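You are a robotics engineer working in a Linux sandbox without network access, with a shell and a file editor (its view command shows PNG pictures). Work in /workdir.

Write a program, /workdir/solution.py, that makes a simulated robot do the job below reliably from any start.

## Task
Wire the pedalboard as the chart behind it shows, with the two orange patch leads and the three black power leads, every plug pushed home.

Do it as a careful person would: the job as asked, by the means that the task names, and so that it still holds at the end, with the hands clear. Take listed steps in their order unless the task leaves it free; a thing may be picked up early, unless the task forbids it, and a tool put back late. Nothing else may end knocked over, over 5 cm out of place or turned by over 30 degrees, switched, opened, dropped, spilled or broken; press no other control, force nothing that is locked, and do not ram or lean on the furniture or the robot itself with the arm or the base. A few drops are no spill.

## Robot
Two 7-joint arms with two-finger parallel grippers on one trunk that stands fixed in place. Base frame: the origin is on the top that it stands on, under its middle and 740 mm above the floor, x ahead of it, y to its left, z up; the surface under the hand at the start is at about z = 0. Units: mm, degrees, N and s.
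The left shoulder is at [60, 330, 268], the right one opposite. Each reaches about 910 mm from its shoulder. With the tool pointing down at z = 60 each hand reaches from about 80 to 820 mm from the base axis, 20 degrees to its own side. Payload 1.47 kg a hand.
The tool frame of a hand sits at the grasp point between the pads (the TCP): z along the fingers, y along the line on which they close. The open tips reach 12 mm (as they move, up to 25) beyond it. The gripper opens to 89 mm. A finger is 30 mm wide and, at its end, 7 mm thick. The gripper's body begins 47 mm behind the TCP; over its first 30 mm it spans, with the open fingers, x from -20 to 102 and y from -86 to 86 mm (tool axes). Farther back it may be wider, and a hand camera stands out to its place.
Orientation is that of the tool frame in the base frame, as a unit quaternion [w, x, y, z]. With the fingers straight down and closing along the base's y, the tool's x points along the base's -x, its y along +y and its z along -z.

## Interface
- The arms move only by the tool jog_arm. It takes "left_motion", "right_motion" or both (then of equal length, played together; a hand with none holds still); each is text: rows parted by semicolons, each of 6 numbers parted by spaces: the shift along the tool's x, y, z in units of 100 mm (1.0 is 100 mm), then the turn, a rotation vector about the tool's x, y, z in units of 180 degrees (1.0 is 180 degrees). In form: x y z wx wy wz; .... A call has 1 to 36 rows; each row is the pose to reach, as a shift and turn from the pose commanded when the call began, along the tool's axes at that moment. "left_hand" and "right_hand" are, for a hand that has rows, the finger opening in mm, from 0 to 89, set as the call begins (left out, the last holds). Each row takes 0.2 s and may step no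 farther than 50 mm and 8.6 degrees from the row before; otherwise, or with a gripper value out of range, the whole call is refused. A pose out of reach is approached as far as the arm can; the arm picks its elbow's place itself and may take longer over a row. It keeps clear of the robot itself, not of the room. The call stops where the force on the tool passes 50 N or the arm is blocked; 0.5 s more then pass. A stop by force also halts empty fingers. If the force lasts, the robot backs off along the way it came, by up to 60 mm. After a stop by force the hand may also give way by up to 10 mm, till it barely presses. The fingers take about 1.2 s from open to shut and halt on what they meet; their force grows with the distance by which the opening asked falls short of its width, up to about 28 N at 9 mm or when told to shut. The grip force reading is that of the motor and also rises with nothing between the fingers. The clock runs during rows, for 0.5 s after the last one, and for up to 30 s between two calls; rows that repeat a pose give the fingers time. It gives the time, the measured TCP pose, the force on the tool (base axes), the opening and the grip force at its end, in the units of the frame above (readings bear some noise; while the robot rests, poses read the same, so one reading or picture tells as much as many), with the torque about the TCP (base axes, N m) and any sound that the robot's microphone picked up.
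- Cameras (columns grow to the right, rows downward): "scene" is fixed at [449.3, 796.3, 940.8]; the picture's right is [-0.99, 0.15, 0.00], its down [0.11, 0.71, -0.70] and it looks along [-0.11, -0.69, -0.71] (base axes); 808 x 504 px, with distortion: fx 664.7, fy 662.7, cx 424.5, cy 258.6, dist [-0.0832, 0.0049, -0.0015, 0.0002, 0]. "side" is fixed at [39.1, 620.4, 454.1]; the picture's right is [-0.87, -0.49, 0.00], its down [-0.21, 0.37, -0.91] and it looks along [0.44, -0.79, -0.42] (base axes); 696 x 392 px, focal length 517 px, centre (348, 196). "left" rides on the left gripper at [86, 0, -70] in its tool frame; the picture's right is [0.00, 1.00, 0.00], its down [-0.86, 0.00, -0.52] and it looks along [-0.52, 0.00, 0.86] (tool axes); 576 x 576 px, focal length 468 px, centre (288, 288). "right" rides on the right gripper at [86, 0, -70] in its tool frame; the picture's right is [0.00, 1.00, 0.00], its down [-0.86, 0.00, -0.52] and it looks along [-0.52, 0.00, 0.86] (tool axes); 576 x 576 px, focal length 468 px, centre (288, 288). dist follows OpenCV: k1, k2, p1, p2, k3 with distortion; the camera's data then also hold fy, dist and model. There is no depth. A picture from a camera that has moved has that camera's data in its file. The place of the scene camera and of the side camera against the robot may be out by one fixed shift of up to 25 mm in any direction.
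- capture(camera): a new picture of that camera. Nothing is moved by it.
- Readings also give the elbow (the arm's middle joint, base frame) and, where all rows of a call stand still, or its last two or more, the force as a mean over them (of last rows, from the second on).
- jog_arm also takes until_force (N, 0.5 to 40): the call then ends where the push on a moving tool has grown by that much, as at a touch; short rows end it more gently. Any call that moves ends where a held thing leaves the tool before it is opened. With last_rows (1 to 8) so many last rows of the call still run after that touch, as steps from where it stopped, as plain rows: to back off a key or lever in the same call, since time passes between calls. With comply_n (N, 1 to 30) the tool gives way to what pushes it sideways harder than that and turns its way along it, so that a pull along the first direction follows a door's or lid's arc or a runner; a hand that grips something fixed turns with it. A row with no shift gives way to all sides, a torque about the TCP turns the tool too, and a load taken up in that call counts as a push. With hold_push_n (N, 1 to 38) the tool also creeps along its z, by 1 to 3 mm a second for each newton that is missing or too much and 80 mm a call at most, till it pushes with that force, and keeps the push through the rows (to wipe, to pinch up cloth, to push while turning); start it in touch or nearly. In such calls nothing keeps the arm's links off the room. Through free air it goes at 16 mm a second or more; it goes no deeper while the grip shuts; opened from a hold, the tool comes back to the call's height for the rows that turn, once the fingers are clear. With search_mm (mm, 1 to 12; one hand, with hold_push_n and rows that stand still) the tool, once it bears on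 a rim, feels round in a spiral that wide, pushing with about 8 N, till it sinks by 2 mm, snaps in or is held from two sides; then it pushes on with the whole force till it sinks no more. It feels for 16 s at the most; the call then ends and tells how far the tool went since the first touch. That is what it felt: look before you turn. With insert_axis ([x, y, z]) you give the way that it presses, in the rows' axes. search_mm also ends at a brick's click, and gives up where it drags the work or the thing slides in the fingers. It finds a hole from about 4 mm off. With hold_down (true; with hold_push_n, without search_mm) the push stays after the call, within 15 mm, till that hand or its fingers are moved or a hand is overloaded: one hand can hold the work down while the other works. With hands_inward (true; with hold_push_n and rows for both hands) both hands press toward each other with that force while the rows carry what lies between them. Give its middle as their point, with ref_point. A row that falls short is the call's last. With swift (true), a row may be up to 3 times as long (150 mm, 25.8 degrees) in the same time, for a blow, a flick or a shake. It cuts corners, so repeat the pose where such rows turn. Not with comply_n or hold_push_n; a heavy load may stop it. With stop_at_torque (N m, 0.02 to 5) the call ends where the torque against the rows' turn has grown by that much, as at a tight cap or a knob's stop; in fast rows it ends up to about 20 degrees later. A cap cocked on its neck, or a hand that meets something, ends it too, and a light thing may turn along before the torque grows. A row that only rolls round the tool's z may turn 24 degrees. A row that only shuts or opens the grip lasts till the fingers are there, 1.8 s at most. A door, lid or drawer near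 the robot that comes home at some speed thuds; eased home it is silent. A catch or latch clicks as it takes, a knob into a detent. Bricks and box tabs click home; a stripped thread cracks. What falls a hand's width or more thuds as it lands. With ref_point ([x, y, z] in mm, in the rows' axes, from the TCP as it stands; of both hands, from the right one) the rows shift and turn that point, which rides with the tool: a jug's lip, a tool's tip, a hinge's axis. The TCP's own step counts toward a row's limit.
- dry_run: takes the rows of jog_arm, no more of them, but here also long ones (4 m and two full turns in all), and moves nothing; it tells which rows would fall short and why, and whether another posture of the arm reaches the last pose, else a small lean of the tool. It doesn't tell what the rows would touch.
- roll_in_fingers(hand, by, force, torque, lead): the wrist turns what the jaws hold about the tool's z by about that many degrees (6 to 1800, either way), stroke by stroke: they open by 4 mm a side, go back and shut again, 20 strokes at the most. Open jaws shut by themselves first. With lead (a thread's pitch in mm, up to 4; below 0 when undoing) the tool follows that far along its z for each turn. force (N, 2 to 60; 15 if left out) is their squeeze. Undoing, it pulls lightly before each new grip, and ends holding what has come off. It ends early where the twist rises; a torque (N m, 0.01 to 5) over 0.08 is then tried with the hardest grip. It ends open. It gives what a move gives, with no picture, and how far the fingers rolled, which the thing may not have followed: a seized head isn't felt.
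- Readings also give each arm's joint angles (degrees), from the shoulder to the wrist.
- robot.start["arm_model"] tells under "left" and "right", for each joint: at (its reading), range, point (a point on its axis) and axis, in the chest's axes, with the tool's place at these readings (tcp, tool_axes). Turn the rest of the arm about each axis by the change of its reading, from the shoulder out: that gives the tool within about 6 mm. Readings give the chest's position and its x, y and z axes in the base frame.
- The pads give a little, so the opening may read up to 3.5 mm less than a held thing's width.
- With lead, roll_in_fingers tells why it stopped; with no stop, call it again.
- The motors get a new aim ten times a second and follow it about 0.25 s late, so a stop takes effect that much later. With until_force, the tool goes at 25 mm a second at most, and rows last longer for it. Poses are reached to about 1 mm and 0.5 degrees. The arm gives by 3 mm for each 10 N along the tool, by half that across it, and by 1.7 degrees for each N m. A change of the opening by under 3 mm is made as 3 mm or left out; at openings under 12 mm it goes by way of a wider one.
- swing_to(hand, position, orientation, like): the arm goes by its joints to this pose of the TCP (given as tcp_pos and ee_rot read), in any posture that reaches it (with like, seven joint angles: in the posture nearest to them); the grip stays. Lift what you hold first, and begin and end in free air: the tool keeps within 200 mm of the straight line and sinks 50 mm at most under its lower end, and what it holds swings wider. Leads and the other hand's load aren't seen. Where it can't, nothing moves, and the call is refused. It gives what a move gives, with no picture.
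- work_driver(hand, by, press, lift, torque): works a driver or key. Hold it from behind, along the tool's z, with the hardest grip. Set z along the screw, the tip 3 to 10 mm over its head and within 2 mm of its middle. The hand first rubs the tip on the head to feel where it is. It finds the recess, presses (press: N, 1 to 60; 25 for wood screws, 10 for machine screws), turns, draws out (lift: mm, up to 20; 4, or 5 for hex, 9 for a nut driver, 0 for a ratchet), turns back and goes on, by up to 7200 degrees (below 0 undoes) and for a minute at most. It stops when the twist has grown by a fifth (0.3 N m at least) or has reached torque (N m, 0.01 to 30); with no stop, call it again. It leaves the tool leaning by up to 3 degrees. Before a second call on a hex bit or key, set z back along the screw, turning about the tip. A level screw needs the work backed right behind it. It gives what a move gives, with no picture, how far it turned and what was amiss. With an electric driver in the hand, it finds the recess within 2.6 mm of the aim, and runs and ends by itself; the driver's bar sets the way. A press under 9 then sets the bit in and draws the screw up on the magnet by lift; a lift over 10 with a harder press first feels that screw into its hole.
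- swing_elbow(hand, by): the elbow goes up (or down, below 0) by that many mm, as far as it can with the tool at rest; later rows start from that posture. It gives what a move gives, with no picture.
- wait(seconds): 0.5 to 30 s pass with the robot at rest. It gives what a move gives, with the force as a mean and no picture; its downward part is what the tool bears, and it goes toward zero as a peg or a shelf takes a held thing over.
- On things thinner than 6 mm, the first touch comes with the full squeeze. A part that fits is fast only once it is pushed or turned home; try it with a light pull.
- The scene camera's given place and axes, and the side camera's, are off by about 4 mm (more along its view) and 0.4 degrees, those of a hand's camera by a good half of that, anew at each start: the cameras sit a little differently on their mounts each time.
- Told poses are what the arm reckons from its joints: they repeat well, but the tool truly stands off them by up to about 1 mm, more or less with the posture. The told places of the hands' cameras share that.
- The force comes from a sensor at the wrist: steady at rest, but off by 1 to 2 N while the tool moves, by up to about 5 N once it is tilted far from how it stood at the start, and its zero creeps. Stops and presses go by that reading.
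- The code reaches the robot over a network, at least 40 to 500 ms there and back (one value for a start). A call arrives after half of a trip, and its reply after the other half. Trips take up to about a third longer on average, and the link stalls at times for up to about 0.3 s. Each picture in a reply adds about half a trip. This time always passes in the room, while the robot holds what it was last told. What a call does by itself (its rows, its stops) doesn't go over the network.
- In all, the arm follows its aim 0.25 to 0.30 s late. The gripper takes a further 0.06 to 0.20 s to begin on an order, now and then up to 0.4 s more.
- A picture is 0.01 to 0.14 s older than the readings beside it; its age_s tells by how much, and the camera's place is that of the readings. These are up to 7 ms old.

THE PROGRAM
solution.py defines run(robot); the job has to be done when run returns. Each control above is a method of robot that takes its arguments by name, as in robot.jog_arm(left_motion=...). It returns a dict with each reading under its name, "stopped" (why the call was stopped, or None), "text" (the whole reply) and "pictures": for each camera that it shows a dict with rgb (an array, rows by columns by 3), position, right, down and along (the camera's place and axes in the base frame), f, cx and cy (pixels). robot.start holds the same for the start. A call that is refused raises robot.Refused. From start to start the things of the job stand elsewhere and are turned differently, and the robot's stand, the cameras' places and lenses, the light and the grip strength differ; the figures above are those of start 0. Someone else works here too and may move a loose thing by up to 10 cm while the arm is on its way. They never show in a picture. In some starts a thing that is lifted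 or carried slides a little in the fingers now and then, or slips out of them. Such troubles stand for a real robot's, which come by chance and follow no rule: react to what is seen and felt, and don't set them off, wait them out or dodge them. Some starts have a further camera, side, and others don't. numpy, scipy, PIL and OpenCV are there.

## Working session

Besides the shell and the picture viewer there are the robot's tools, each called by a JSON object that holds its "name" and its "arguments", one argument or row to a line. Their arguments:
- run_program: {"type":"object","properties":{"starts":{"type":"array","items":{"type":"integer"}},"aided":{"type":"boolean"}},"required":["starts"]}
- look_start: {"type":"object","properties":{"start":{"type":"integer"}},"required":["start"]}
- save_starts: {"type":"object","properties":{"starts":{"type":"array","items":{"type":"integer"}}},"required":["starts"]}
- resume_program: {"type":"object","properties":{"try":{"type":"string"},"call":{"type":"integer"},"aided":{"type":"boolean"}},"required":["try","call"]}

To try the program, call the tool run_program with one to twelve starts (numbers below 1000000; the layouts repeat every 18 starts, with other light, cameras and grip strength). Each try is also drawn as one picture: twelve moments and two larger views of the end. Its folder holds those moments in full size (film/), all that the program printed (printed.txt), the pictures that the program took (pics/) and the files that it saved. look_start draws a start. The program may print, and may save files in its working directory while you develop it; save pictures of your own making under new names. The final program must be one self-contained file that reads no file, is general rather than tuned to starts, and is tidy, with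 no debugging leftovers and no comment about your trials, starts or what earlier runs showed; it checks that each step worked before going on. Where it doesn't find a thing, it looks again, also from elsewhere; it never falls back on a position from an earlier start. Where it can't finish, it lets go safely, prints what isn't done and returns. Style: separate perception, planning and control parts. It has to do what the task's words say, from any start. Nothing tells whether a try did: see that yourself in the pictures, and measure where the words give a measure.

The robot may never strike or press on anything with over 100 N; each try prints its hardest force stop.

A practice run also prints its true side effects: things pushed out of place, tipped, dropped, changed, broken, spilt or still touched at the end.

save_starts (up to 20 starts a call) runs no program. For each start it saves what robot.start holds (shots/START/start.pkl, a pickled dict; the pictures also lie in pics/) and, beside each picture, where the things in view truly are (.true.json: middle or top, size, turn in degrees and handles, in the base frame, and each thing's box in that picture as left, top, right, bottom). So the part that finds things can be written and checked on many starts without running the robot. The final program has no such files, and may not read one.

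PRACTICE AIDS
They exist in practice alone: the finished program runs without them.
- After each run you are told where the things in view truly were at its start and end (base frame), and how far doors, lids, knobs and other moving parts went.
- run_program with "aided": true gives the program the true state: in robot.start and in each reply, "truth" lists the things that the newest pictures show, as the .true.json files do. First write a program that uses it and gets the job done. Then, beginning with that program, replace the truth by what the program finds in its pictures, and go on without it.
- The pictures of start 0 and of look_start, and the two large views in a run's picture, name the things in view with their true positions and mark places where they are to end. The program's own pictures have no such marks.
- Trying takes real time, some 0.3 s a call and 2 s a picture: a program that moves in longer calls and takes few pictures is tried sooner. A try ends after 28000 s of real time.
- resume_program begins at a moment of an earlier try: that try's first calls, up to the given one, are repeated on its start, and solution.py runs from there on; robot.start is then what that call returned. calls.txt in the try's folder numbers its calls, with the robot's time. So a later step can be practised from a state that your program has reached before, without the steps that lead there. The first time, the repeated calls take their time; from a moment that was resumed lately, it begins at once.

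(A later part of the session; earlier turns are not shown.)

```bash
cd /workdir; for s in 32 28 20; do echo == $s; cut -c1-200 runs/025_start$s/printed.txt | grep -v '^_' | grep -v 'holds the .* hand back' | grep -v 'not a number' | uniq | head -120 | tail -n +22; done
```

```text
== 32
191 s:   push (30,) False F [1.4 0.1 2.4] miss [ 1.2 -0.3  8.5] 
197 s:   push (38,) True F [ 2.5 -3.8  3.1] miss [  0.8  -2.9 -11.6] 
200 s: FUZZ IN is plugged
211 s:   [done] [('o', [-39.0, -60.0, 78.0])]
220 s:   lying 257,214:0.58 137,72:0.63 159,287:0.43 159,101:0.61 260,178:0.57 169,253:0.45
227 s:   close [136.2  72.7   6. ] moved 1.4 score 0.58 way (0, False)
233 s: the left hand has taken up the black power lead
244 s:   [hung] left in-hand error [ 1.5 -0.3  0.4] tilt 75 vs 75 opening 11.2
262 s:   hanging off [34.3  5.3 19.8] tilt 25 score 0.74
269 s:   twirl wanted -60 did 90
287 s:   hanging off [-7.1 30.1 18.4] tilt 26 score 0.71
296 s:   shut True score 0.73 tilt 26 opening 11.2
296 s:   examine right True slide 0.5 tilt 0.4
296 s: the right hand has a plug upright
330 s:   hanging off [ 33.2 -27.4  10.7] tilt 27 score 0.66
336 s:   twirl wanted 75 did 75
353 s:   hanging off [40.1 21.2  7.9] tilt 27 score 0.60
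362 s:   shut True score 0.63 tilt 27 opening 11.6
362 s:   examine left True slide -0.3 tilt -0.8
362 s: the left hand has a plug upright
362 s: no straight move to [[250.0, -81.0, 392.0], [250.0, 82.0, 391.0]] keeps clear
365 s:     let_go/wire: None heard thud
420 s:     move/_with_growing_caution: None heard thud
1737 s:     draw_away/park: stopped in row 2 (right hand): the arm was blocked (hand on something outside); the comman heard None
1751 s:     draw_away/park: stopped in row 1 (right hand): the arm was blocked (forearm on something outside); the com heard None
1764 s:     draw_away/park: stopped in row 2 (right hand): the arm was blocked (forearm on something outside); the com heard None
1781 s:     draw_away/park: stopped in row 2 (right hand): the arm was blocked (hand on something outside); the comman heard None
1793 s:     draw_away/park: stopped in row 2 (right hand): the arm was blocked (forearm on something outside); the com heard None
1806 s:     draw_away/park: stopped in row 2 (right hand): the arm was blocked (forearm on something outside); the com heard None
1808 s:     draw_away/park: stopped in row 1 (right hand): the arm was blocked; the commanded pose is now the measured heard None
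1835 s:     draw_away/park: stopped in row 2 (right hand): the arm was blocked (hand on something outside); the comman heard None
1847 s:     draw_away/park: stopped in row 2 (right hand): the arm was blocked (forearm on something outside); the com heard None
1852 s:     draw_away/park: stopped in row 2 (right hand): the arm was blocked (forearm on something outside); the com heard None
1860 s:     draw_away/park: stopped in row 2 (right hand): the arm was blocked (forearm on something outside); the com heard None
1868 s:     draw_away/park: stopped in row 2 (right hand): the arm was blocked (forearm on something outside); the com heard None
1877 s:     draw_away/park: stopped in row 2 (right hand): the arm was blocked (forearm on something outside); the com heard None
1915 s:     draw_away/park: stopped in row 2 (right hand): the arm was blocked (forearm on something outside); the com heard None
1923 s:     draw_away/park: stopped in row 2 (right hand): the arm was blocked (forearm on something outside); the com heard None
1928 s:     draw_away/park: stopped in row 1 (right hand): the arm was blocked (forearm on something outside); the com heard None
1934 s:     draw_away/park: stopped in row 1 (right hand): the arm was blocked (hand on something outside); the comman heard None
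1963 s:     draw_away/park: stopped in row 1 (right hand): the arm was blocked (hand on something outside); the comman heard None
1969 s:     draw_away/park: stopped in row 2 (right hand): the arm was blocked (forearm on something outside); the com heard None
1983 s:     draw_away/park: stopped in row 1 (right hand): the arm was blocked (hand on something outside); the comman heard None
1991 s:     draw_away/park: stopped in row 2 (right hand): the arm was blocked (hand on something outside); the comman heard None
2019 s:     draw_away/park: stopped in row 1 (right hand): the arm was blocked (hand on something outside); the comman heard None
2023 s:     draw_away/park: stopped in row 1 (right hand): the arm was blocked; the commanded pose is now the measured heard None
2040 s:     draw_away/park: stopped in row 1 (right hand): the arm was blocked (hand on something outside); the comman heard None
2048 s:     draw_away/park: stopped in row 1 (right hand): the arm was blocked (forearm on something outside); the com heard None
2075 s:     draw_away/park: stopped in row 1 (right hand): the arm was blocked; the commanded pose is now the measured heard None
2089 s:     draw_away/park: stopped in row 1 (right hand): the arm was blocked (forearm on something outside); the com heard None
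Traceback (most recent call last):
  File "/workdir/main.py", line 1814, in run
    self.park(side)
    ~~~~~~~~~^^^^^^
  File "/workdir/main.py", line 1382, in park
    self.draw_away(side)
    ~~~~~~~~~~~~~~^^^^^^
  File "/workdir/main.py", line 1710, in draw_away
standing 2
== 28
177 s:   push (30,) False F [ 0.4 -2.5  2.1] miss [ 0.9 -1.6  5.5] 
183 s:   push (38,) True F [ 0.4 -3.6  2.9] miss [  1.   -2.5 -11.2] 
185 s: FUZZ IN is plugged
196 s:   [done] [('o', [-40.0, -61.0, 79.0])]
203 s:   lying 356,286:0.60 374,317:0.55 153,206:0.52 160,69:0.57 178,38:0.59 155,170:0.54
211 s:   close [355.8 286.2   6. ] moved 0.5 score 0.55 way (0, False)
216 s: the left hand has taken up the black power lead
226 s:   [hung] left in-hand error [1.2 0.5 0.8] tilt 76 vs 75 opening 11.5
250 s:   hanging off [ 2.4 -3.1  0.5] tilt 3 score 0.75
258 s:   shut True score 0.79 tilt 3 opening 11.5
258 s:   examine right True slide -0.3 tilt -0.0
258 s: the right hand has a plug upright
286 s:   hanging off [-24.4 -12.5  -0.3] tilt 18 score 0.72
295 s:   shut True score 0.75 tilt 17 opening 11.5
295 s:   examine left True slide -0.1 tilt 1.3
295 s: the left hand has a plug upright
298 s:   examine left True slide -0.1 tilt 1.3
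298 s:   examine right True slide -0.7 tilt -0.0
302 s:   examine right True slide -0.6 tilt -0.0
306 s:   [over] right in-hand error [ 0.  -0.3  0.9] tilt 1 vs 0 opening 11.5
308 s:     push_home/plug_in: stopped in row 5 (right hand): the force on the tool changed by as much as was asked; the  heard None
315 s:   push (30, 5) True F [ 1.1 -0.9 -0.4] miss [ 0.6  0.6 -0.4]  it sank and bears again, or is held fro
316 s: supply 12V is plugged
327 s:   examine left True slide 0.1 tilt 1.3
333 s:   [over] left in-hand error [-1.5  0.3 -0.2] tilt 1 vs 0 opening 11.5
335 s:     push_home/plug_in: stopped in row 6 (left hand): the force on the tool changed by as much as was asked; the c heard None
344 s:   push (30, 5) False F [0.7 0.3 0. ] miss [ 0.8 -5.5 -2.8] it sank and bears again, or is held from
348 s:   push (38,) False F [ 0.6 -0.4 -0.1] miss [ 0.8 -6.7 -3.9] 
350 s:   examine left False slide -7.6 tilt 1.3
350 s: the plug did not snap into FUZZ 12V
351 s: the right hand has no free way to [ 467. -161.  262.]
352 s: the right hand has no free way to [ 467. -161.  262.]
353 s: the right hand has no free way to [ 467. -161.  262.]
354 s: the right hand has no free way to [ 467. -161.  262.]
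355 s: the right hand has no free way to [ 467. -161.  262.]
356 s: the right hand has no free way to [ 467. -161.  262.]
357 s: the right hand has no free way to [ 467. -161.  262.]
373 s:     move/_with_growing_caution: None heard thud
379 s:   lying 371,-315:0.53 378,-280:0.38
386 s:   close [ 368.7 -314.6    7. ] moved 2.0 score 0.69 way (0, False)
391 s: the right hand has taken up the orange patch lead
400 s:   [hung] right in-hand error [ 1.2  0.3 -0.3] tilt 75 vs 75 opening 13.6
418 s:   hanging off [-4.9 -1.3 -2.9] tilt 4 score 0.70
426 s:   shut True score 0.69 tilt 5 opening 14.0
426 s:   examine left True slide -0.7 tilt -0.3
426 s: the left hand has a plug upright
455 s:   hanging off [-1.3 17.7 -3.7] tilt 11 score 0.68
464 s:   shut True score 0.69 tilt 11 opening 14.0
464 s:   examine right True slide -0.5 tilt -0.1
464 s: the right hand has a plug upright
466 s:   examine left True slide -0.8 tilt -0.3
466 s:   examine right True slide -0.3 tilt -0.6
470 s:   examine right True slide 0.1 tilt -0.7
478 s:   [over] right in-hand error [ 0.7  0.2 -0.3] tilt 2 vs 0 opening 14.0
486 s:   push (30,) False F [0.9 1.8 2.5] miss [ 0.8  1.6 -5.9] 
492 s:   push (38,) False F [1.5 2.3 2.3] miss [ 1.   1.7 -9.8] 
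494 s:   examine right False slide -8.8 tilt -0.7
494 s:   examine right False slide -8.6 tilt -1.4
494 s: the plug did not snap into FUZZ OUT
527 s:   hanging off [ 9.3 18.8 -3.8] tilt 12 score 0.66
534 s:   shut True score 0.68 tilt 11 opening 14.0
534 s:   examine right True slide -0.1 tilt -0.7
534 s: the right hand has a plug upright
536 s:   examine left True slide -0.9 tilt -0.9
536 s:   examine right True slide 0.2 tilt -1.4
541 s:   examine right True slide -0.3 tilt -0.9
548 s:   [over] right in-hand error [-0.  -0.1  0.3] tilt 2 vs 0 opening 14.0
556 s:   push (30,) False F [-0.4 -1.   2. ] miss [0.8 0.7 1.7] 
562 s:   push (38,) False F [2.1 2.5 0.4] miss [ 0.7  2.3 -8.3] 
565 s:   examine right False slide -9.5 tilt -0.9
565 s:   examine right False slide -9.3 tilt -0.5
565 s: the plug did not snap into FUZZ OUT
597 s:   hanging off [14.7 19.7 -5.1] tilt 13 score 0.66
605 s:   shut True score 0.67 tilt 13 opening 13.6
605 s:   examine right True slide -1.4 tilt -0.7
605 s: the right hand has a plug upright
608 s:   examine left True slide -0.3 tilt -0.7
608 s:   examine right True slide -1.2 tilt -1.0
612 s:   examine right True slide -1.0 tilt -0.5
619 s:   [over] right in-hand error [0.2 0.3 1.1] tilt 2 vs 0 opening 13.6
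627 s:   push (30,) False F [ 1.8 -2.   2. ] miss [ 0.8 -0.6  1.8] 
633 s:   push (38,) False F [2.  1.8 3. ] miss [ 0.8  0.8 -8.4] 
635 s:   examine right False slide -8.8 tilt -2.4
635 s:   examine right False slide -8.6 tilt -2.0
635 s: the plug did not snap into FUZZ OUT
668 s:   hanging off [14.5 22.3 -3.5] tilt 14 score 0.68
677 s:   shut True score 0.69 tilt 15 opening 14.0
677 s:   examine right True slide -1.0 tilt -0.5
677 s: the right hand has a plug upright
679 s:   examine left True slide -0.6 tilt -1.3
679 s:   examine right True slide -0.9 tilt -0.7
683 s:   examine right True slide -1.0 tilt -0.8
691 s:   [over] right in-hand error [0.3 0.3 1. ] tilt 2 vs 0 opening 14.0
699 s:   push (30,) False F [0.8 2.2 2.1] miss [ 0.8 -0.1  2. ] 
705 s:   push (38,) False F [0.6 2.  2. ] miss [ 0.9  0.6 -8.2] 
707 s:   examine right False slide -7.2 tilt -2.8
707 s:   examine right False slide -7.2 tilt -3.1
707 s: the plug did not snap into FUZZ OUT
740 s:   hanging off [17.7 24.3 -3.6] tilt 16 score 0.68
== 20
204 s:   [over] left in-hand error [-0.  -0.2 -0.6] tilt 2 vs 0 opening 13.9
206 s:     push_home/plug_in: stopped in row 6 (left hand): the force on the tool changed by as much as was asked; the c heard None
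213 s:   push (30, 5) True F [-0.5  0.  -0.2] miss [-0.5 -1.3 -2.8] it sank and bears again, or is held from
214 s: FUZZ IN is plugged
226 s:   [done] [('o', [-37.0, -61.0, 86.0])]
233 s:   lying 167,290:0.49 162,254:0.47 173,182:0.51 193,212:0.52 169,124:0.53 172,88:0.55
241 s:   close [171.6  87.6   6. ] moved 0.2 score 0.50 way (0, False)
247 s: the left hand has taken up the black power lead
257 s:   [hung] left in-hand error [-0.9 -0.   0. ] tilt 75 vs 75 opening 11.5
276 s:   hanging off [10.4 -9.2  1.9] tilt 3 score 0.74
286 s:   shut True score 0.78 tilt 2 opening 11.5
286 s:   examine right True slide 0.7 tilt 1.0
286 s: the right hand has a plug upright
317 s:   hanging off [-21.1 -15.1   0.8] tilt 16 score 0.66
326 s:   shut True score 0.71 tilt 16 opening 11.5
326 s:   examine left True slide -0.3 tilt -0.3
326 s: the left hand has a plug upright
329 s:   examine left True slide -1.0 tilt -0.3
329 s:   examine right True slide 0.2 tilt 1.0
333 s:   examine right True slide 0.9 tilt 1.0
338 s:   [over] right in-hand error [0.6 0.4 0.1] tilt 1 vs 0 opening 11.5
340 s:     push_home/plug_in: stopped in row 6 (right hand): the force on the tool changed by as much as was asked; the  heard None
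360 s:   push (30, 5) False F [2.1 2.8 6.5] miss [-0.7  2.7  1.6] 
364 s:   push (38,) True F [-0.9  0.   2.6] miss [-1.1  1.6 -7.4] 
366 s: supply 12V is plugged
377 s:   examine left True slide -0.6 tilt -0.3
383 s:   [over] left in-hand error [ 0.1 -0.8 -1.1] tilt 2 vs 0 opening 11.5
386 s:     push_home/plug_in: stopped in row 6 (left hand): the force on the tool changed by as much as was asked; the c heard None
392 s:   push (30,) True F [-2.9 -1.   2.5] miss [-0.3 -1.4 -2.1] 
393 s: FUZZ 12V is plugged
404 s:   [done] [('o', [-37.0, -61.0, 86.0]), ('b', [-9.0, -25.0, 29.0])]
411 s:   lying 231,-271:0.33 247,-303:0.54
418 s:   close [ 230.1 -271.     7. ] moved 1.0 score 0.63 way (15, True)
424 s: the right hand has taken up the orange patch lead
433 s:   [hung] right in-hand error [1.7 0.2 0.5] tilt 60 vs 60 opening 13.6
468 s:   hanging off [ 19.6 -16.   -0.4] tilt 8 score 0.64
478 s:   shut True score 0.61 tilt 5 opening 13.9
478 s:   examine left True slide -1.6 tilt -2.1
478 s: the left hand has a plug upright
504 s:   hanging off [-11.2  20.2  -4.6] tilt 16 score 0.65
514 s:   shut True score 0.68 tilt 16 opening 13.9
514 s:   examine right True slide -1.3 tilt 0.6
514 s: the right hand has a plug upright
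516 s:   examine left True slide -1.3 tilt -2.5
516 s:   examine right True slide -1.5 tilt -0.4
521 s:   examine right True slide -1.5 tilt 0.3
528 s:   [over] right in-hand error [ 0.7 -0.1 -0.8] tilt 1 vs 0 opening 13.9
531 s:     push_home/plug_in: stopped in row 6 (right hand): the force on the tool changed by as much as was asked; the  heard None
537 s:   push (30, 5) True F [-0.3  0.3  0.5] miss [-0.9  1.4 -2.3]  it sank and bears again, or is held fro
539 s: FUZZ OUT is plugged
550 s:   examine left True slide -1.4 tilt -1.7
558 s:   [over] left in-hand error [-0.6 -1.   1.6] tilt 2 vs 0 opening 13.9
567 s:   push (30,) True F [-2.5  0.7  1.1] miss [-0.5 -0.  -4.3] 
568 s: ECHO IN is plugged
579 s:   [done] [('o', [-36.0, 48.0, 82.0]), ('o', [-37.0, -60.0, 86.0]), ('b', [-9.0, -25.0, 29.0])]
586 s:   lying 184,197:0.57 167,290:0.45 148,191:0.52 162,254:0.47
595 s:   close [162.1 254.8   6. ] moved 0.5 score 0.49 way (30, False)
600 s: the left hand has taken up the black power lead
610 s:   [hung] left in-hand error [-0.7  0.3  0.6] tilt 46 vs 45 opening 11.5
628 s:   hanging off [10.8  0.5 -2.3] tilt 4 score 0.76
638 s:   shut True score 0.80 tilt 4 opening 11.5
638 s:   examine right True slide 0.1 tilt 0.1
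638 s: the right hand has a plug upright
668 s:   hanging off [-8.4 -7.1  6.2] tilt 29 score 0.68
678 s:   shut True score 0.73 tilt 29 opening 11.5
678 s:   examine left True slide -1.0 tilt 0.1
678 s: the left hand has a plug upright
682 s:   examine left True slide -1.9 tilt 0.1
682 s:   examine right True slide 0.4 tilt 0.1
687 s:   examine left True slide -1.6 tilt 0.1
697 s:   [over] left in-hand error [-1.1 -0.8  0. ] tilt 0 vs 0 opening 11.5
705 s:   push (30,) True F [-1.   0.1  2.7] miss [-0.5 -0.5 -1.4] 
707 s: supply 9V is plugged
719 s:   examine right True slide 0.1 tilt 0.1
727 s:   [over] right in-hand error [ 0.9 -0.  -1.5] tilt 1 vs 0 opening 11.5
730 s:     push_home/plug_in: stopped in row 6 (right hand): the force on the tool changed by as much as was asked; the  heard None
736 s:   push (30,) True F [-3.2 -0.7  1.4] miss [-1.1  0.1 -7.2] 
737 s: TUNER 9V is plugged
749 s:   [done] [('o', [-36.0, 49.0, 82.0]), ('o', [-44.0, -61.0, 72.0]), ('b', [-9.0, -25.0, 29.0]), ('b', [-7.0, -16.0, 69.0])]
758 s:   lying 185,197:0.54 149,191:0.52
768 s:   close [185.2 197.2   6. ] moved 0.7 score 0.53 way (15, False)
774 s: the left hand has taken up the black power lead
783 s:   [hung] left in-hand error [-1.5  0.2  1.1] tilt 60 vs 60 opening 11.5
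810 s:   hanging off [2.5 0.6 2.9] tilt 5 score 0.76
820 s:   shut True score 0.77 tilt 5 opening 11.5
820 s:   examine right True slide -0.7 tilt -0.0
820 s: the right hand has a plug upright
850 s:   hanging off [-12.6 -11.5   8.5] tilt 24 score 0.69
860 s:   shut True score 0.72 tilt 24 opening 11.5
860 s:   examine left True slide -1.2 tilt 0.3
860 s: the left hand has a plug upright
865 s:   examine left True slide -1.3 tilt 0.3
865 s:   examine right True slide -1.9 tilt -0.0
870 s:   examine right True slide -1.2 tilt -0.0
878 s:   [over] right in-hand error [ 1.1  0.4 -0.6] tilt 1 vs 0 opening 11.5
880 s:     push_home/plug_in: stopped in row 6 (right hand): the force on the tool changed by as much as was asked; the  heard None
896 s:   push (30, 5) True F [-0.4 -1.   1. ] miss [-1.2  1.4 -1.7]  it sank and bears again, or is held fro
897 s: supply 18V is plugged
909 s:   examine left True slide -1.2 tilt 0.3
```

```bash
cd /workdir; cut -c1-200 runs/025_start20/printed.txt | grep -v '^_' | grep -n -i -E 'stopped|REFUSED|force' | grep -v 'changed by as much' | head; echo; cut -c1-200 runs/025_start28/printed.txt | grep -v '^_' | uniq | tail -n +120 | grep -v -E 'examine|hanging off|shut True|has a plug|\[over\]' | head -80; ls runs/025_start20; cat runs/025_start20/*.txt | grep -i -E 'hardest' | head
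```

```text
771 s:   push (30,) False F [2.5 2.6 0.2] miss [ 0.6  1.1 -4.3] 
777 s:   push (38,) False F [1.7 2.7 2.2] miss [ 0.8  1.1 -7.3] 
780 s: the plug did not snap into FUZZ OUT
854 s:   push (30,) False F [0.7 2.2 2.4] miss [ 1.1  0.8 -4.9] 
860 s:   push (38,) False F [ 2.4  2.5 -0.1] miss [  0.9   1.  -10. ] 
862 s: the plug did not snap into FUZZ OUT
930 s:     push_home/plug_in: stopped in row 6 (right hand): the force on the tool changed by as much as was asked; the  heard None
936 s:   push (30, 5) False F [ 0.4 -0.3  0.5] miss [0.7 0.8 2. ]  it sank and bears again, or is held fro
942 s:   push (38,) False F [0.1 2.7 2.1] miss [ 0.8  1.5 -1.2] 
944 s: the plug did not snap into FUZZ OUT
1009 s:   push (30,) False F [ 1.9 -2.6  2.2] miss [0.6 0.5 1. ] 
1015 s:   push (38,) False F [3.2 2.5 0.7] miss [ 0.9  2.2 -8.2] 
1017 s: the plug did not snap into FUZZ OUT
1022 s:     glide/let_go: stopped in row 4 (left hand): the force on the tool changed by as much as was asked; the c heard None
1035 s:     glide/draw_away: None heard thud
1056 s:   lying 153,206:0.53 160,69:0.56 178,38:0.59 155,170:0.53 174,76:0.31
1063 s:   close [177.9  37.    6. ] moved 0.6 score 0.50 way (0, False)
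1068 s: the left hand has taken up the black power lead
1080 s:   [hung] left in-hand error [ 0.6 -0.1 -0.3] tilt 75 vs 75 opening 11.5
1162 s:     push_home/plug_in: stopped in row 6 (left hand): the force on the tool changed by as much as was asked; the c heard None
1182 s:   push (30, 5) False F [-2.9 -1.4  8. ] miss [0.4 3.  2.6] 
1186 s:   push (38,) True F [ 1.  -0.4  1. ] miss [ 0.9  0.5 -5.9] 
1187 s: supply 9V is plugged
1209 s:     push_home/plug_in: stopped in row 6 (right hand): the force on the tool changed by as much as was asked; the  heard None
1214 s:   push (30, 5) True F [ 0.4 -0.6  0.3] miss [ 0.6 -0.2 -0.8]  it sank and bears again, or is held fro
1216 s: TUNER 9V is plugged
1230 s:   [done] [('o', [29.0, 108.0, 23.0]), ('o', [-44.0, -60.0, 67.0]), ('b', [-9.0, -16.0, 68.0]), ('b', [9.0, 71.0, 11.0])]
1240 s:   lying 153,206:0.52 154,170:0.52
1248 s:   close [154.4 169.9   6. ] moved 0.0 score 0.55 way (30, False)
1252 s: the left hand has taken up the black power lead
1263 s:   [hung] left in-hand error [ 0.3 -0.2  0.3] tilt 46 vs 45 opening 11.5
1346 s:     push_home/plug_in: stopped in row 6 (right hand): the force on the tool changed by as much as was asked; the  heard None
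1352 s:   push (30, 5) True F [0.4 0.  0.4] miss [ 0.2  1.2 -3.1]  it sank and bears again, or is held fro
1353 s: supply 18V is plugged
1376 s:     push_home/plug_in: stopped in row 6 (left hand): the force on the tool changed by as much as was asked; the c heard None
1382 s:   push (30, 5) True F [0.5 0.4 0.1] miss [ 0.4 -0.7 -1.6] it sank and bears again, or is held from
1383 s: ECHO 18V is plugged
1394 s:   [done] [('o', [30.0, 108.0, 22.0]), ('o', [-44.0, -62.0, 60.0]), ('b', [-10.0, -19.0, 58.0]), ('b', [-9.0, 13.0, 57.0]), ('b', [9.0, 73.0, 12.0])]
1407 s:     pull_out/next_step: None heard pop
1407 s: the plug has slid off its body in the right hand
1414 s:   [hung] right in-hand error [ 3.8 -0.8 25. ] tilt 7 vs 13 opening 3.2
1452 s: no straight move to [[250.0, -82.0, 388.0], [250.0, 82.0, 390.0]] keeps clear
1521 s:   lying 
1525 s:   lying 
1530 s:   lying 
1535 s:   lying 
1541 s:   lying 
1547 s:   lying 367,94:-0.26
1555 s:   lying 
1557 s: no orange patch lead is to be seen where a hand can take it
1559 s:   lying 
1563 s:   lying 
1568 s:   lying 
1572 s:   lying 
1576 s:   lying 367,93:-0.36
1586 s:   lying 367,95:-0.25
1595 s:   lying 
1597 s: no orange patch lead is to be seen where a hand can take it
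1599 s:   lying 
1603 s:   lying 
1607 s:   lying 
1612 s:   lying 
1616 s:   lying 367,94:-0.36
1627 s:   lying 367,94:-0.25
1636 s:   lying 
1638 s: no orange patch lead is to be seen where a hand can take it
1640 s:   lying 
1644 s:   lying 
1649 s:   lying 
1653 s:   lying 
1660 s:   lying 
1666 s:   lying 367,94:-0.26
1675 s:   lying 
1676 s: no orange patch lead is to be seen where a hand can take it
1679 s:   lying 
1683 s:   lying 
1687 s:   lying 
1693 s:   lying 
1698 s:   lying 368,94:-0.36
1709 s:   lying 366,94:-0.26
calls.pkl
calls.txt
film
film.png
pics
printed.txt
solution.py
views.pkl
```

```bash
cd /workdir; cat src/bb_see.py src/bb_see2.py
```

```text
# ======================================================================================
# Perception
# ======================================================================================

class View:
    """A hand camera's picture. The camera's axes are the picture's right, its down and the line of sight."""

    def __init__(self, rgb, camera, focal, centre, side):
        self.rgb, self.camera, self.focal, self.centre, self.side = rgb, camera, focal, centre, side

    @staticmethod
    def of(picture, side):
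        axes = Rotation.from_matrix(np.column_stack([picture["right"], picture["down"], picture["along"]]))
        camera = Pose(np.array(picture["position"], float), axes.as_matrix())
        centre = np.array([picture["cx"], picture["cy"]]) - 0.5
        return View(np.asarray(picture["rgb"], np.float32), camera, picture["f"], centre, side)

    def corrected(self, mount):
        """This view with the camera shifted (mm) and turned (degrees) in its own axes."""
        camera = Pose(self.camera.out(mount[:3]), self.camera.R @ Rotation.from_rotvec(mount[3:], degrees=True).as_matrix())
        return View(self.rgb, camera, self.focal, self.centre, self.side)

    def pixels(self, points):
        local = self.camera.into(points)
        return self.centre + self.focal * local[..., :2] / np.maximum(local[..., 2:], 1e-3)

    def shows(self, points, border=2):
        pixels = self.pixels(points)
        return ((pixels >= border) & (pixels <= np.array(self.rgb.shape[1::-1]) - 1 - border)).all(-1)

    def clear_of_fingers(self, points):
        """Whether the points lie in a part of the picture that the hand's wide open fingers leave free."""
        across, down = np.moveaxis((self.pixels(points) - self.centre) / self.focal, -1, 0)
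        return (down < 0.1) | (np.abs(across) < 0.33)

    def sample(self, points, image=None):
        """The picture's colours, or another image's values, where the points lie."""
        image = self.rgb if image is None else image
        pixels = np.clip(self.pixels(points), -1e4, 1e4).astype(np.float32)
        flat = pixels.reshape(-1, 2)
        rows = np.resize(flat, (math.ceil(len(flat) / 1000), 1000, 2))
        values = cv2.remap(image, rows, None, cv2.INTER_LINEAR, borderMode=cv2.BORDER_REPLICATE)
        return values.reshape(-1, *image.shape[2:])[:len(flat)].reshape(pixels.shape[:-1] + image.shape[2:])


def level_grid(x_range, y_range, z, pitch):
    x, y = np.meshgrid(np.arange(*x_range, pitch), np.arange(*y_range, pitch), indexing="ij")
    return np.stack([x, y, np.full_like(x, z, dtype=float)], -1)


def brightness(rgb):
    return np.log(rgb.mean(-1) + 8)


# ---- The board

def board_frame(x, y, z, yaw):
    return Pose(np.array([x, y, z], float), turn(UP, yaw))


def jack_spots(view):
    """Places at the height of the jacks where the picture shows a dark dot of a jack's size."""
    grid = level_grid((80, 700), (-560, 400), JACK_HEIGHT, 0.8)
    light = ndimage.gaussian_filter(view.sample(grid).max(-1), 0.8)
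    light = np.log(light + 8)
    angles = np.radians(np.arange(0, 360, 30))
    rim = np.array([ndimage.shift(light, (5.3 * math.cos(a), 5.3 * math.sin(a)), order=1, mode="nearest") for a in angles])
    contrast = (np.sort(rim, 0)[1] - ndimage.gaussian_filter(light, 1.2)) * view.shows(grid, 8)
    peaks = (contrast == ndimage.maximum_filter(contrast, 11)) & (contrast > 0.12)
    return grid[peaks][np.argsort(-contrast[peaks])[:250]]


def has_pedal_colours(views, board):
    """Whether the pedals and the supply, as far as they show, have the colours that the chart gives them."""
    tests = [((-62, -108), lambda r, g, b: b > 0.6 * r and r < 1.5 * g and g > 50),
             ((-62, 0), lambda r, g, b: r > 1.45 * g and g > b),
             ((-62, 108), lambda r, g, b: g > 1.05 * r and g > b),
             ((65, 0), lambda r, g, b: b > 0.95 * r and b > 0.95 * g)]
    votes = []
    for (x, y), test in tests:
        patch = board.out(level_grid((x - 15, x + 15), (y - 38, y + 38), 0, 4).reshape(-1, 3))
        seen = [test(*np.median(view.sample(patch), 0)) for view in views if view.shows(patch).mean() > 0.9]
        if seen:
            votes.append(any(seen))
    return len(votes) >= 2 and all(votes)


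def find_board(views):
    """The board's rough pose from the pattern of its jacks, or None."""
    spots = np.vstack([jack_spots(view) for view in views])[:, :2]
    if len(spots) < 6:
        return None
    tree = KDTree(spots)
    options = []
    for yaw in np.arange(-30, 30.1, 1.5):
        pattern = (JACK_POINTS @ turn(UP, yaw).T)[:, :2]
        origins = (spots[:, None] - pattern).reshape(-1, 2)
        misses = tree.query(origins[:, None] + pattern, distance_upper_bound=5)[0]
        votes = np.maximum(0, 1 - (misses / 5) ** 2).sum(1)
        options += [(votes[k], *origins[k], yaw) for k in np.argsort(-votes)[:6]]
    for votes, x, y, yaw in sorted(options, reverse=True)[:40]:
        board = board_frame(x, y, JACK_HEIGHT, yaw)
        if votes >= 6 and has_pedal_colours(views, board):
            return board
    return None


def jack_centre(view, near, reach):
    """The middle of an empty jack within reach of a place, from the edge of its dark hole; or None."""
    if not view.shows(near, 14):
        return None
    angles = np.radians(np.arange(0, 360, 15))
    spokes = np.stack([np.cos(angles), np.sin(angles), 0 * angles], -1)
    light = ndimage.gaussian_filter(view.rgb.max(-1), 0.6)
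    trials = near + level_grid((-reach, reach + 0.1), (-reach, reach + 0.1), 0, 0.5).reshape(-1, 1, 3)
    step = np.log(view.sample(trials + 4.1 * spokes, light) + 8) - np.log(view.sample(trials + 2.2 * spokes, light) + 8)
    score = np.percentile(step, 25, axis=1) + step.mean(1)
    if np.percentile(step[np.argmax(score)], 25) < 0.12:
        return None
    centre = trials[np.argmax(score), 0]
    radii = np.arange(1.8, 4.6, 0.1)
    for _ in range(2):
        profile = view.sample(centre + radii[:, None, None] * spokes, light)
        half = (profile[:4].mean(0) + profile[-12:].max(0)) / 2
        edge = radii[0] + 0.1 * (np.cumsum(profile > half, 0) == 0).sum(0)
        shift = np.linalg.lstsq(np.column_stack([spokes[:, :2], np.ones(len(edge))]), edge, rcond=None)[0]
        centre = centre + (shift[0], shift[1], 0)
    return centre if np.std(edge - spokes[:, :2] @ shift[:2]) < 0.35 else None


def empty_jacks(view, board, standing):
    """Those of the jacks with a plug on record that show their hole. A patch plug's collar looks like one."""
    collars = [board.out(JACKS[jack]) + kind.body * UP for jack, kind in standing.items() if kind is PATCH]
    places = {jack: board.out(JACKS[jack]) for jack in standing}
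    return [jack for jack, place in places.items() if jack_centre(view, place, 1.5) is not None
            and all(rod_distance(collar, place, view.camera.p) > 9 for collar in collars)]


def calibrate(views, board):
    """Fits the board's pose, and how each hand camera sits on its mount, to the jacks in the views.

    Returns the board, the mounts, and for each side the number of views that took part.
    """
    def unpack(values):
        return board_frame(*values[:4]), {"left": values[4:10], "right": values[10:16]}

    values = np.concatenate([board.p, [azimuth_of(board.R[:, 0])], np.zeros(12)])
    for reach in (8, 3):
        board, mounts = unpack(values)
        sightings = []
        for view in views:
            fitted = view.corrected(mounts[view.side])
            found = [(local, jack_centre(fitted, board.out(local), reach)) for local in JACK_POINTS]
            found = [(local, fitted.pixels(centre)) for local, centre in found if centre is not None]
            if len(found) >= 4:
                sightings.append((view, *map(np.array, zip(*found))))

        def misses(values):
            board, mounts = unpack(values)
            sags = values[16:].reshape(-1, 6)
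            rows = [[(values[2] - JACK_HEIGHT) / 0.7], values[4:16] / np.tile([2, 2, 4, 0.25, 0.25, 0.25], 2),
                    (sags / [0.4, 0.4, 0.4, 0.06, 0.06, 0.06]).ravel()]
            for (view, local, pixels), sag in zip(sightings, sags):
                rows.append((view.corrected(mounts[view.side] + sag).pixels(board.out(local)) - pixels).ravel() / 0.15)
            return np.concatenate(rows)

        values = np.concatenate([values[:16], np.zeros(6 * len(sightings))])
        values = least_squares(misses, values, loss="soft_l1", f_scale=2, max_nfev=40).x
    used = {side: sum(view.side == side for view, _, _ in sightings) for side in SIDES}
    return (*unpack(values), used)


# ---- The wall

def find_wall(views, board):
    """The y at which the table's top ends to the right of the board, or as far as it is seen to go on."""
    grid = level_grid((board.p[0] - 260, board.p[0] + 60), (board.p[1] - 620, board.p[1] - 190), 0, 2.0)
    ys, warmth = grid[0, :, 1], []
    for view in views:
        colour = np.log(view.sample(grid) + 8)
        seen = view.shows(grid) & view.clear_of_fingers(grid)
        warmth.append(np.ma.array(colour[..., 0] - colour[..., 2], mask=~seen))
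    steps = np.ma.concatenate([rows[:, 10:] - rows[:, :-10] for rows in warmth])
    profile = np.where(steps.count(0) >= 40, np.ma.median(steps, 0).filled(0), np.nan)
    if np.isnan(profile).all():
        return None
    profile = ndimage.uniform_filter1d(np.nan_to_num(profile), 7) + 0 * profile
    if np.nanmax(profile) > 0.12:
        return ys[np.nanargmax(profile) + 5]
    return ys[np.argmax(np.isfinite(profile)) + 5]


# ---- Plugs

LYING_SCORE = 0.3
CORD_SCORE = 0.25
HANGING_SCORE = 0.45
EDGE_STEP = 0.3
ACROSS_PADS = np.array([0.0, 1.0, 0.0])


@dataclass
class Plug:
    """`front` is the middle of the body's front face, `axis` runs towards the point.

    A place on a cord is given as a plug whose rear end lies there, `down_cord` mm from the real one's.
    """
    kind: Kind
    front: np.ndarray
    axis: np.ndarray
    score: float = 0.0
    down_cord: float = 0.0

    def at(self, behind):
        """The place on the axis that lies so far behind the body's front face."""
        return self.front - behind * self.axis

    @property
    def point(self):
        return self.at(-self.kind.pin)

    @property
    def rear(self):
        return self.at(self.kind.body + self.kind.relief)

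    def with_rear(self, rear, axis, **changes):
        return replace(self, front=rear + (self.kind.body + self.kind.relief) * axis, axis=axis, **changes)

    def seen_from(self, pose):
        return replace(self, front=pose.into(self.front), axis=self.axis @ pose.R)

    def carried_by(self, pose):
        return replace(self, front=pose.out(self.front), axis=pose.R @ self.axis)


def plug_outline(kind):
    """Bits of a plug's outline, by part: rows of (along, across, bulge, normal across, normal along)."""
    def flanks(stations, radius):
        return [(along, sign * radius, 0, sign, 0) for along in stations for sign in (-1, 1)]

    radius = 0.94 * kind.radius
    ring = radius - 1.6
    bulge = math.sqrt(radius ** 2 - ring ** 2)
    rear = -kind.body
    parts = {
        "left": flanks(np.linspace(rear + 3, -3, 6), radius)[0::2],
        "right": flanks(np.linspace(rear + 3, -3, 6), radius)[1::2],
        "front": [(0, across, bulge, 0, 1) for across in (-ring, ring)],
        "rear": [(rear, across, -bulge, 0, -1) for across in (-ring, ring)],
        "relief": flanks((rear - 0.55 * kind.relief, rear - 0.85 * kind.relief), 3.2),
        "cord": flanks((rear - kind.relief - 4, rear - kind.relief - 9), 2.1),
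        "pin": flanks(np.linspace(4, kind.pin - 3, 3), kind.pin_radius) + [(kind.pin, 0, 0, 0, 1)],
        "neck": [(0, across, kind.pin_radius, 0, 1) for across in (-0.8, 0.8)],
    }
    return {name: np.array(rows, float) for name, rows in parts.items()}


class PlugImage:
    """A view prepared for matching one kind of plug, blurred to `grain` mm at the distance of a place."""

    def __init__(self, view, kind, place, grain):
        self.view, self.kind, self.grain = view, kind, grain
        blur = max(0.7, 0.75 * grain * view.focal / np.linalg.norm(place - view.camera.p))
        colour = np.log(cv2.GaussianBlur(view.rgb, (0, 0), 0.6) + 10)
        dark = -colour.max(-1) / 0.75
        warm = (colour[..., 0] - colour[..., 2]) / 0.5
        orange = np.clip((colour[..., 0] - colour[..., 1] - 0.25) / 0.35, -0.2, 1.2)
        body = orange if kind is PATCH else 0.8 * dark - 0.6 * np.clip(warm, 0, 1.5)
        self.image = cv2.GaussianBlur(np.dstack([body, dark, warm]), (0, 0), blur)
        outline = plug_outline(kind)
        self.rows = np.vstack(list(outline.values()))
        self.part_of = np.repeat(list(outline), [len(rows) for rows in outline.values()])

    def blob(self, points):
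        """How much more like a plug's body the picture is at the points than to their left and right."""
        aside = 2.2 * self.kind.radius * unit(np.cross(points - self.view.camera.p, UP))
        column = np.array([-8, 0, 8])[:, None, None] * UP + points
        on, left, right = (self.view.sample(column + shift, self.image)[..., 0].mean(0) for shift in (0, aside, -aside))
        return np.tanh(on - (left + right) / 2) * self.view.shows(points)

    def cord(self, points, directions):
        """How much the picture looks like a cord that lies on the table under the points, from about -1 to 1."""
        ground, aside = points * (1, 1, 0) + 2 * UP, 4.5 * np.cross(directions, UP)
        on, left, right = (self.view.sample(ground + shift, self.image)[..., 0] for shift in (0, aside, -aside))
        return np.tanh(2 * (on - (left + right) / 2)) * self.view.shows(ground)

    def parts(self, fronts, axes):
        """How well each part of the outline shows, from about -1 to 1, for many poses at once."""
        sight = unit(fronts - self.view.camera.p)
        across = unit(np.cross(axes, sight))
        along = np.cross(sight, across)
        slant = np.abs((axes * sight).sum(-1))
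        s, t, bulge, normal_t, normal_s = self.rows.T[:, :, None]
        points = fronts[:, None] + s * axes[:, None] + t * across[:, None] + bulge * (slant[:, None] * along)[:, None]
        normals = self.grain * (normal_t * across[:, None] + normal_s * along[:, None])
        step = self.view.sample(points - normals, self.image) - self.view.sample(points + normals, self.image)
        step *= (self.view.shows(points) & (slant < 0.93)[:, None])[..., None]
        body, dark, warm = np.moveaxis(step, -1, 0)
        edges = {"relief": dark, "pin": np.hypot(dark, warm) - 0.1}
        return {name: np.tanh(1.3 * edges.get(name, body)[:, self.part_of == name]).mean(1)
                for name in dict.fromkeys(self.part_of)}

    def match(self, fronts, axes):
        part = self.parts(fronts, axes)
        flanks = np.minimum(part["left"], part["right"]) + (part["left"] + part["right"]) / 2
        return (0.22 * flanks + 0.14 * part["front"] + 0.1 * part["rear"] + 0.08 * part["neck"]
                + 0.08 * part["relief"] + 0.06 * part["cord"] + 0.1 * part["pin"])


def best_match(images, fronts, axes):
    """The index and the score of the pose that fits all the images best."""
    scores = np.concatenate([np.mean([image.match(fronts[k:k + 4000], axes[k:k + 4000]) for image in images], 0)
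                             for k in range(0, len(fronts), 4000)])
    return int(np.argmax(scores)), float(scores.max())


def refine_plug(views, plug, shift, lean, grains=(2.0, 1.1)):
    """Fits a plug to the views. `shift` (mm) and `lean` give the spread of the search along each base axis."""
    random = np.random.default_rng(0)
    middle, axis, half = plug.at(plug.kind.body / 2), plug.axis, plug.kind.body / 2
    spread = 1.0
    for grain in grains:
        images = [PlugImage(view, plug.kind, middle, grain) for view in views]
        for _ in range(6):
            noise = random.normal(0, spread, (2, 250, 3))
            noise[:, 0] = 0
            middles, axes = middle + noise[0] * shift, unit(axis + noise[1] * lean)
            k, score = best_match(images, middles + half * axes, axes)
            middle, axis, spread = middles[k], axes[k], spread * 0.76
    return Plug(plug.kind, middle + half * axis, axis, score)


def has_plug_colours(view, plug):
    """Whether a lying plug's body is of its kind's colour and its pin stands out from the wood as metal."""
    kind, across = plug.kind, unit(np.cross(plug.axis, UP))
    body = np.array([plug.at(share * kind.body) for share in (0.25, 0.4, 0.55, 0.7)])
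    pin = np.array([plug.at(-share * kind.pin) for share in (0.35, 0.5, 0.65, 0.8)])
    red, green, blue = np.median(np.log(view.sample(body) + 10), 0)
    on, beside = (np.log(np.array([view.sample(pin + offset * across) for offset in offsets]) + 10)
                  for offsets in ((-1.5, 0, 1.5), (-7, -5.5, 5.5, 7)))
    shine = np.sort(on[..., 2].max(0) - np.median(beside[..., 2], 0))[-2]
    coolness = np.median(beside[..., 0] - beside[..., 2]) - np.median(on[1, :, 0] - on[1, :, 2])
    return view.shows(plug.point) and shine + 2 * coolness > 1 and (red - green > 0.42 if kind is PATCH else red - blue < 0.4)


def clutter(view, middle, axis, beyond):
    """The share of the ground on both sides of a lying thing, where the fingers come down, that isn't bare."""
    across = unit(np.cross(axis, UP))
    ground = np.array([middle + along * axis + sign * offset * across - 3 * UP for along in range(-16, 17, 2)
                       for sign in (-1, 1) for offset in np.arange(beyond, 21, 1.5)])
    colour = np.log(view.sample(ground) + 4)
    warmth = colour[:, 0] - colour[:, 2]
    return np.mean(np.abs(warmth - np.median(warmth)) > 0.22)


def lying_plugs(view, kind, room):
    """The plugs of a kind that lie flat on the open table, scored by how sure and how free they are."""
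    x, y, _ = view.camera.p
    grid = level_grid((x - 330, x + 330), (y - 330, y + 330), kind.radius, 2.5)
    sight = (view.camera.p - grid) / (view.camera.p[2] - kind.radius)
    free = view.shows(grid, 10) & view.clear_of_fingers(grid) & (room.fixed_distance(grid) > 0)
    for height in (2, 25, 55):
        free &= room.work_distance(grid + height * sight) > 3
    if not free.any():
        return []
    image = PlugImage(view, kind, grid[free].mean(0), 2.5)
    body = view.sample(grid, image.image)[..., 0]
    ridge = ndimage.uniform_filter(body, 3) - ndimage.grey_opening(body, size=(11, 11))
    middles = grid[free & (ridge > 0.3) & (ridge > ndimage.maximum_filter(ridge, 3) - 0.15)]
    if not len(middles):
        return []
    axes = np.array([heading(azimuth) for azimuth in range(0, 360, 10)])
    scores = np.array([image.match(middles + axis * kind.body / 2, np.tile(axis, (len(middles), 1))) for axis in axes])
    plugs = []
    for _ in range(14):
        a, k = np.unravel_index(np.argmax(scores), scores.shape)
        if scores[a, k] < 0.7 * LYING_SCORE:
            break
        plug = refine_plug([view], Plug(kind, middles[k] + axes[a] * kind.body / 2, axes[a]), (1.5, 1.5, 0), (0.08, 0.08, 0))
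        scores[np.ix_(axes @ axes[a] > 0, np.linalg.norm(middles - middles[k], axis=1) < 12)] = 0
        if plug.score > LYING_SCORE and has_plug_colours(view, plug):
            plugs.append(replace(plug, score=plug.score - 2 * clutter(view, plug.at(kind.body / 2), plug.axis, kind.radius + 3)))
            scores[:, rod_distance(middles, plug.front, plug.at(kind.body)) < 9] = 0
    return plugs


def trace_cord(view, plug, length, step=4.0):
    """Points a step apart along the cord that leaves a lying plug, as far as it shows."""
    image = PlugImage(view, plug.kind, plug.rear, 1.3)
    bends = np.radians(np.arange(-20, 21, 4))
    paths, angles, totals = plug.rear[None, None], np.radians([azimuth_of(-plug.axis)]), np.zeros(1)
    for _ in range(round(length / step)):
        parents, options = np.divmod(np.arange(len(paths) * len(bends)), len(bends))
        angles = angles[parents] + bends[options]
        directions = np.column_stack([np.cos(angles), np.sin(angles), 0 * angles])
        ends = paths[parents, -1] + step * directions
        totals = totals[parents] + image.cord(ends, directions) - 2.5 * bends[options] ** 2
        order = np.argsort(-totals)
        states = np.round(np.column_stack([ends[:, :2], 8 * angles]))[order]
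        best = order[np.sort(np.unique(states, axis=0, return_index=True)[1])[:120]]
        paths, angles, totals = np.concatenate([paths[parents[best]], ends[best, None]], 1), angles[best], totals[best]
    path = paths[0]
    faint = ndimage.uniform_filter1d(image.cord(path, unit(np.gradient(path, axis=0))), 4) < CORD_SCORE
    return path[:4 + int(np.argmax(np.append(faint[4:], True)))]


def cord_places(view, plug, step=4.0):
    """Places on a lying plug's cord that are straight enough to pinch and leave enough of it between two hands."""
    path = trace_cord(view, plug, min(plug.kind.cord - 150, 135), step)
    places = []
    for k in range(6, len(path) - 3, 4):
        middle = path[k - 3:k + 4].mean(0)
        if np.linalg.norm(middle - path[k]) < 2:
            place = plug.with_rear(middle, unit(path[k - 3] - path[k + 3]), down_cord=k * step)
            places.append(replace(place, score=plug.score - clutter(view, middle, place.axis, 6) - k * step / 1000))
    return places


def refine_cord_place(view, place):
    """Fits a place on a cord to a view from near by."""
    image = PlugImage(view, place.kind, place.rear, 1.3)
    options = [(place.rear + offset * np.cross(place.axis, UP), turn(UP, degrees) @ place.axis)
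               for offset in np.arange(-6, 6.1, 0.5) for degrees in range(-15, 16, 3)]
    middles, axes = map(np.array, zip(*options))
    scores = np.mean([image.cord(middles + along * axes, axes) for along in range(-10, 11, 2)], 0)
    k = np.argmax(scores)
    return place.with_rear(middles[k], axes[k], score=scores[k])


def hanging_plug(views, kind, near, reach):
    """The plug that hangs with its point more or less down and its body within reach of a place."""
    images = [PlugImage(view, kind, near, 3.0) for view in views]
    offsets = np.arange(-reach, reach + 1, 3.0)
    middles = near + np.stack(np.meshgrid(offsets, offsets, np.arange(-39, 58, 3.0)), -1).reshape(-1, 3)
    middles = middles[np.argsort(-np.sum([image.blob(middles) for image in images], 0))[:1500]]
    axes = unit([-UP] + [math.tan(math.radians(tilt)) * heading(azimuth) - UP
                         for tilt, step in ((15, 60), (30, 30), (45, 24)) for azimuth in range(0, 360, step)])
    middles, axes = np.repeat(middles, len(axes), 0), np.tile(axes, (len(middles), 1))
    fronts = middles + axes * kind.body / 2
    k, _ = best_match(images, fronts, axes)
    return refine_plug(views, Plug(kind, fronts[k], axes[k]), (2, 2, 3), (0.1, 0.1, 0.05), (3.0, 1.8, 1.0))


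def first_drop(places, profile):
    """The first of the places, 0.2 mm apart, at which a profile drops clearly; or None."""
    slope = -ndimage.gaussian_filter1d(profile, 1.75, order=1)
    drop = 7 * ndimage.uniform_filter1d(slope, 7)
    clear = (drop > EDGE_STEP) & (drop == ndimage.maximum_filter1d(drop, 11))
    if not clear.any():
        return None
    k = np.argmax(clear)
    weights = np.maximum(slope - 0.4 * slope[k], 0) * (np.abs(places - places[k]) < 1)
    return weights @ places / weights.sum()


def held_plug(view, pose, plug):
    """Fits the slide and the tilt of a plug between the pads to the ends of its body in the hand's own view.

    Plugs are given in the tool's frame. The body's seeming length tells the tilt, so it takes both
    ends; a black plug's rear end doesn't show against its strain relief.
    """
    kind, camera = plug.kind, pose.into(view.camera.p)

    def flank(plug, behind):
        return plug.at(np.asarray(behind)[..., None]) + 0.93 * kind.radius * np.cross(ACROSS_PADS, plug.axis)

    def bearing(points):
        return np.arctan2(points[..., 0] - camera[0], points[..., 2] - camera[2])

    if kind is PATCH:
        searches = [(kind.bevel, -1, (1, 0, -1)), (kind.body, 1, (1, 0, 0))]
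    else:
        searches = [(kind.bevel, -1, (-0.4, -0.4, -0.4))]
    ends = {}
    for behind, outward, colour in searches:
        places = behind + outward * np.arange(-12, 8, 0.2)
        strip = flank(plug, places)[:, None] + np.linspace(-1.5, 1.5, 9)[:, None] * ACROSS_PADS
        seen = first_drop(places, np.log(view.sample(pose.out(strip)).mean(1) + 30) @ colour)
        if seen is not None:
            ends[behind] = bearing(flank(plug, seen))

    def moved_by(slide, tilt):
        axis, pivot = turn(ACROSS_PADS, tilt) @ plug.axis, (GRASP_POINT - plug.front) @ plug.axis
        return replace(plug, front=plug.at(-pivot) + (slide - pivot) * axis, axis=axis)

    def misses(values):
        return [1000 * (bearing(flank(moved_by(*values), behind)) - seen) for behind, seen in ends.items()] + list(values * (0.01, 0.2))

    return moved_by(*least_squares(misses, np.zeros(2)).x)


def moved(before, after):
    """Whether something stirred in front of a camera that was at rest."""
    a, b = (cv2.GaussianBlur(np.log(view.rgb + 15), (0, 0), 2.0) for view in (before, after))
    change = np.abs(a - b - np.median(a - b, (0, 1))).max(-1)
    return (change > 0.15).sum() > 60
```

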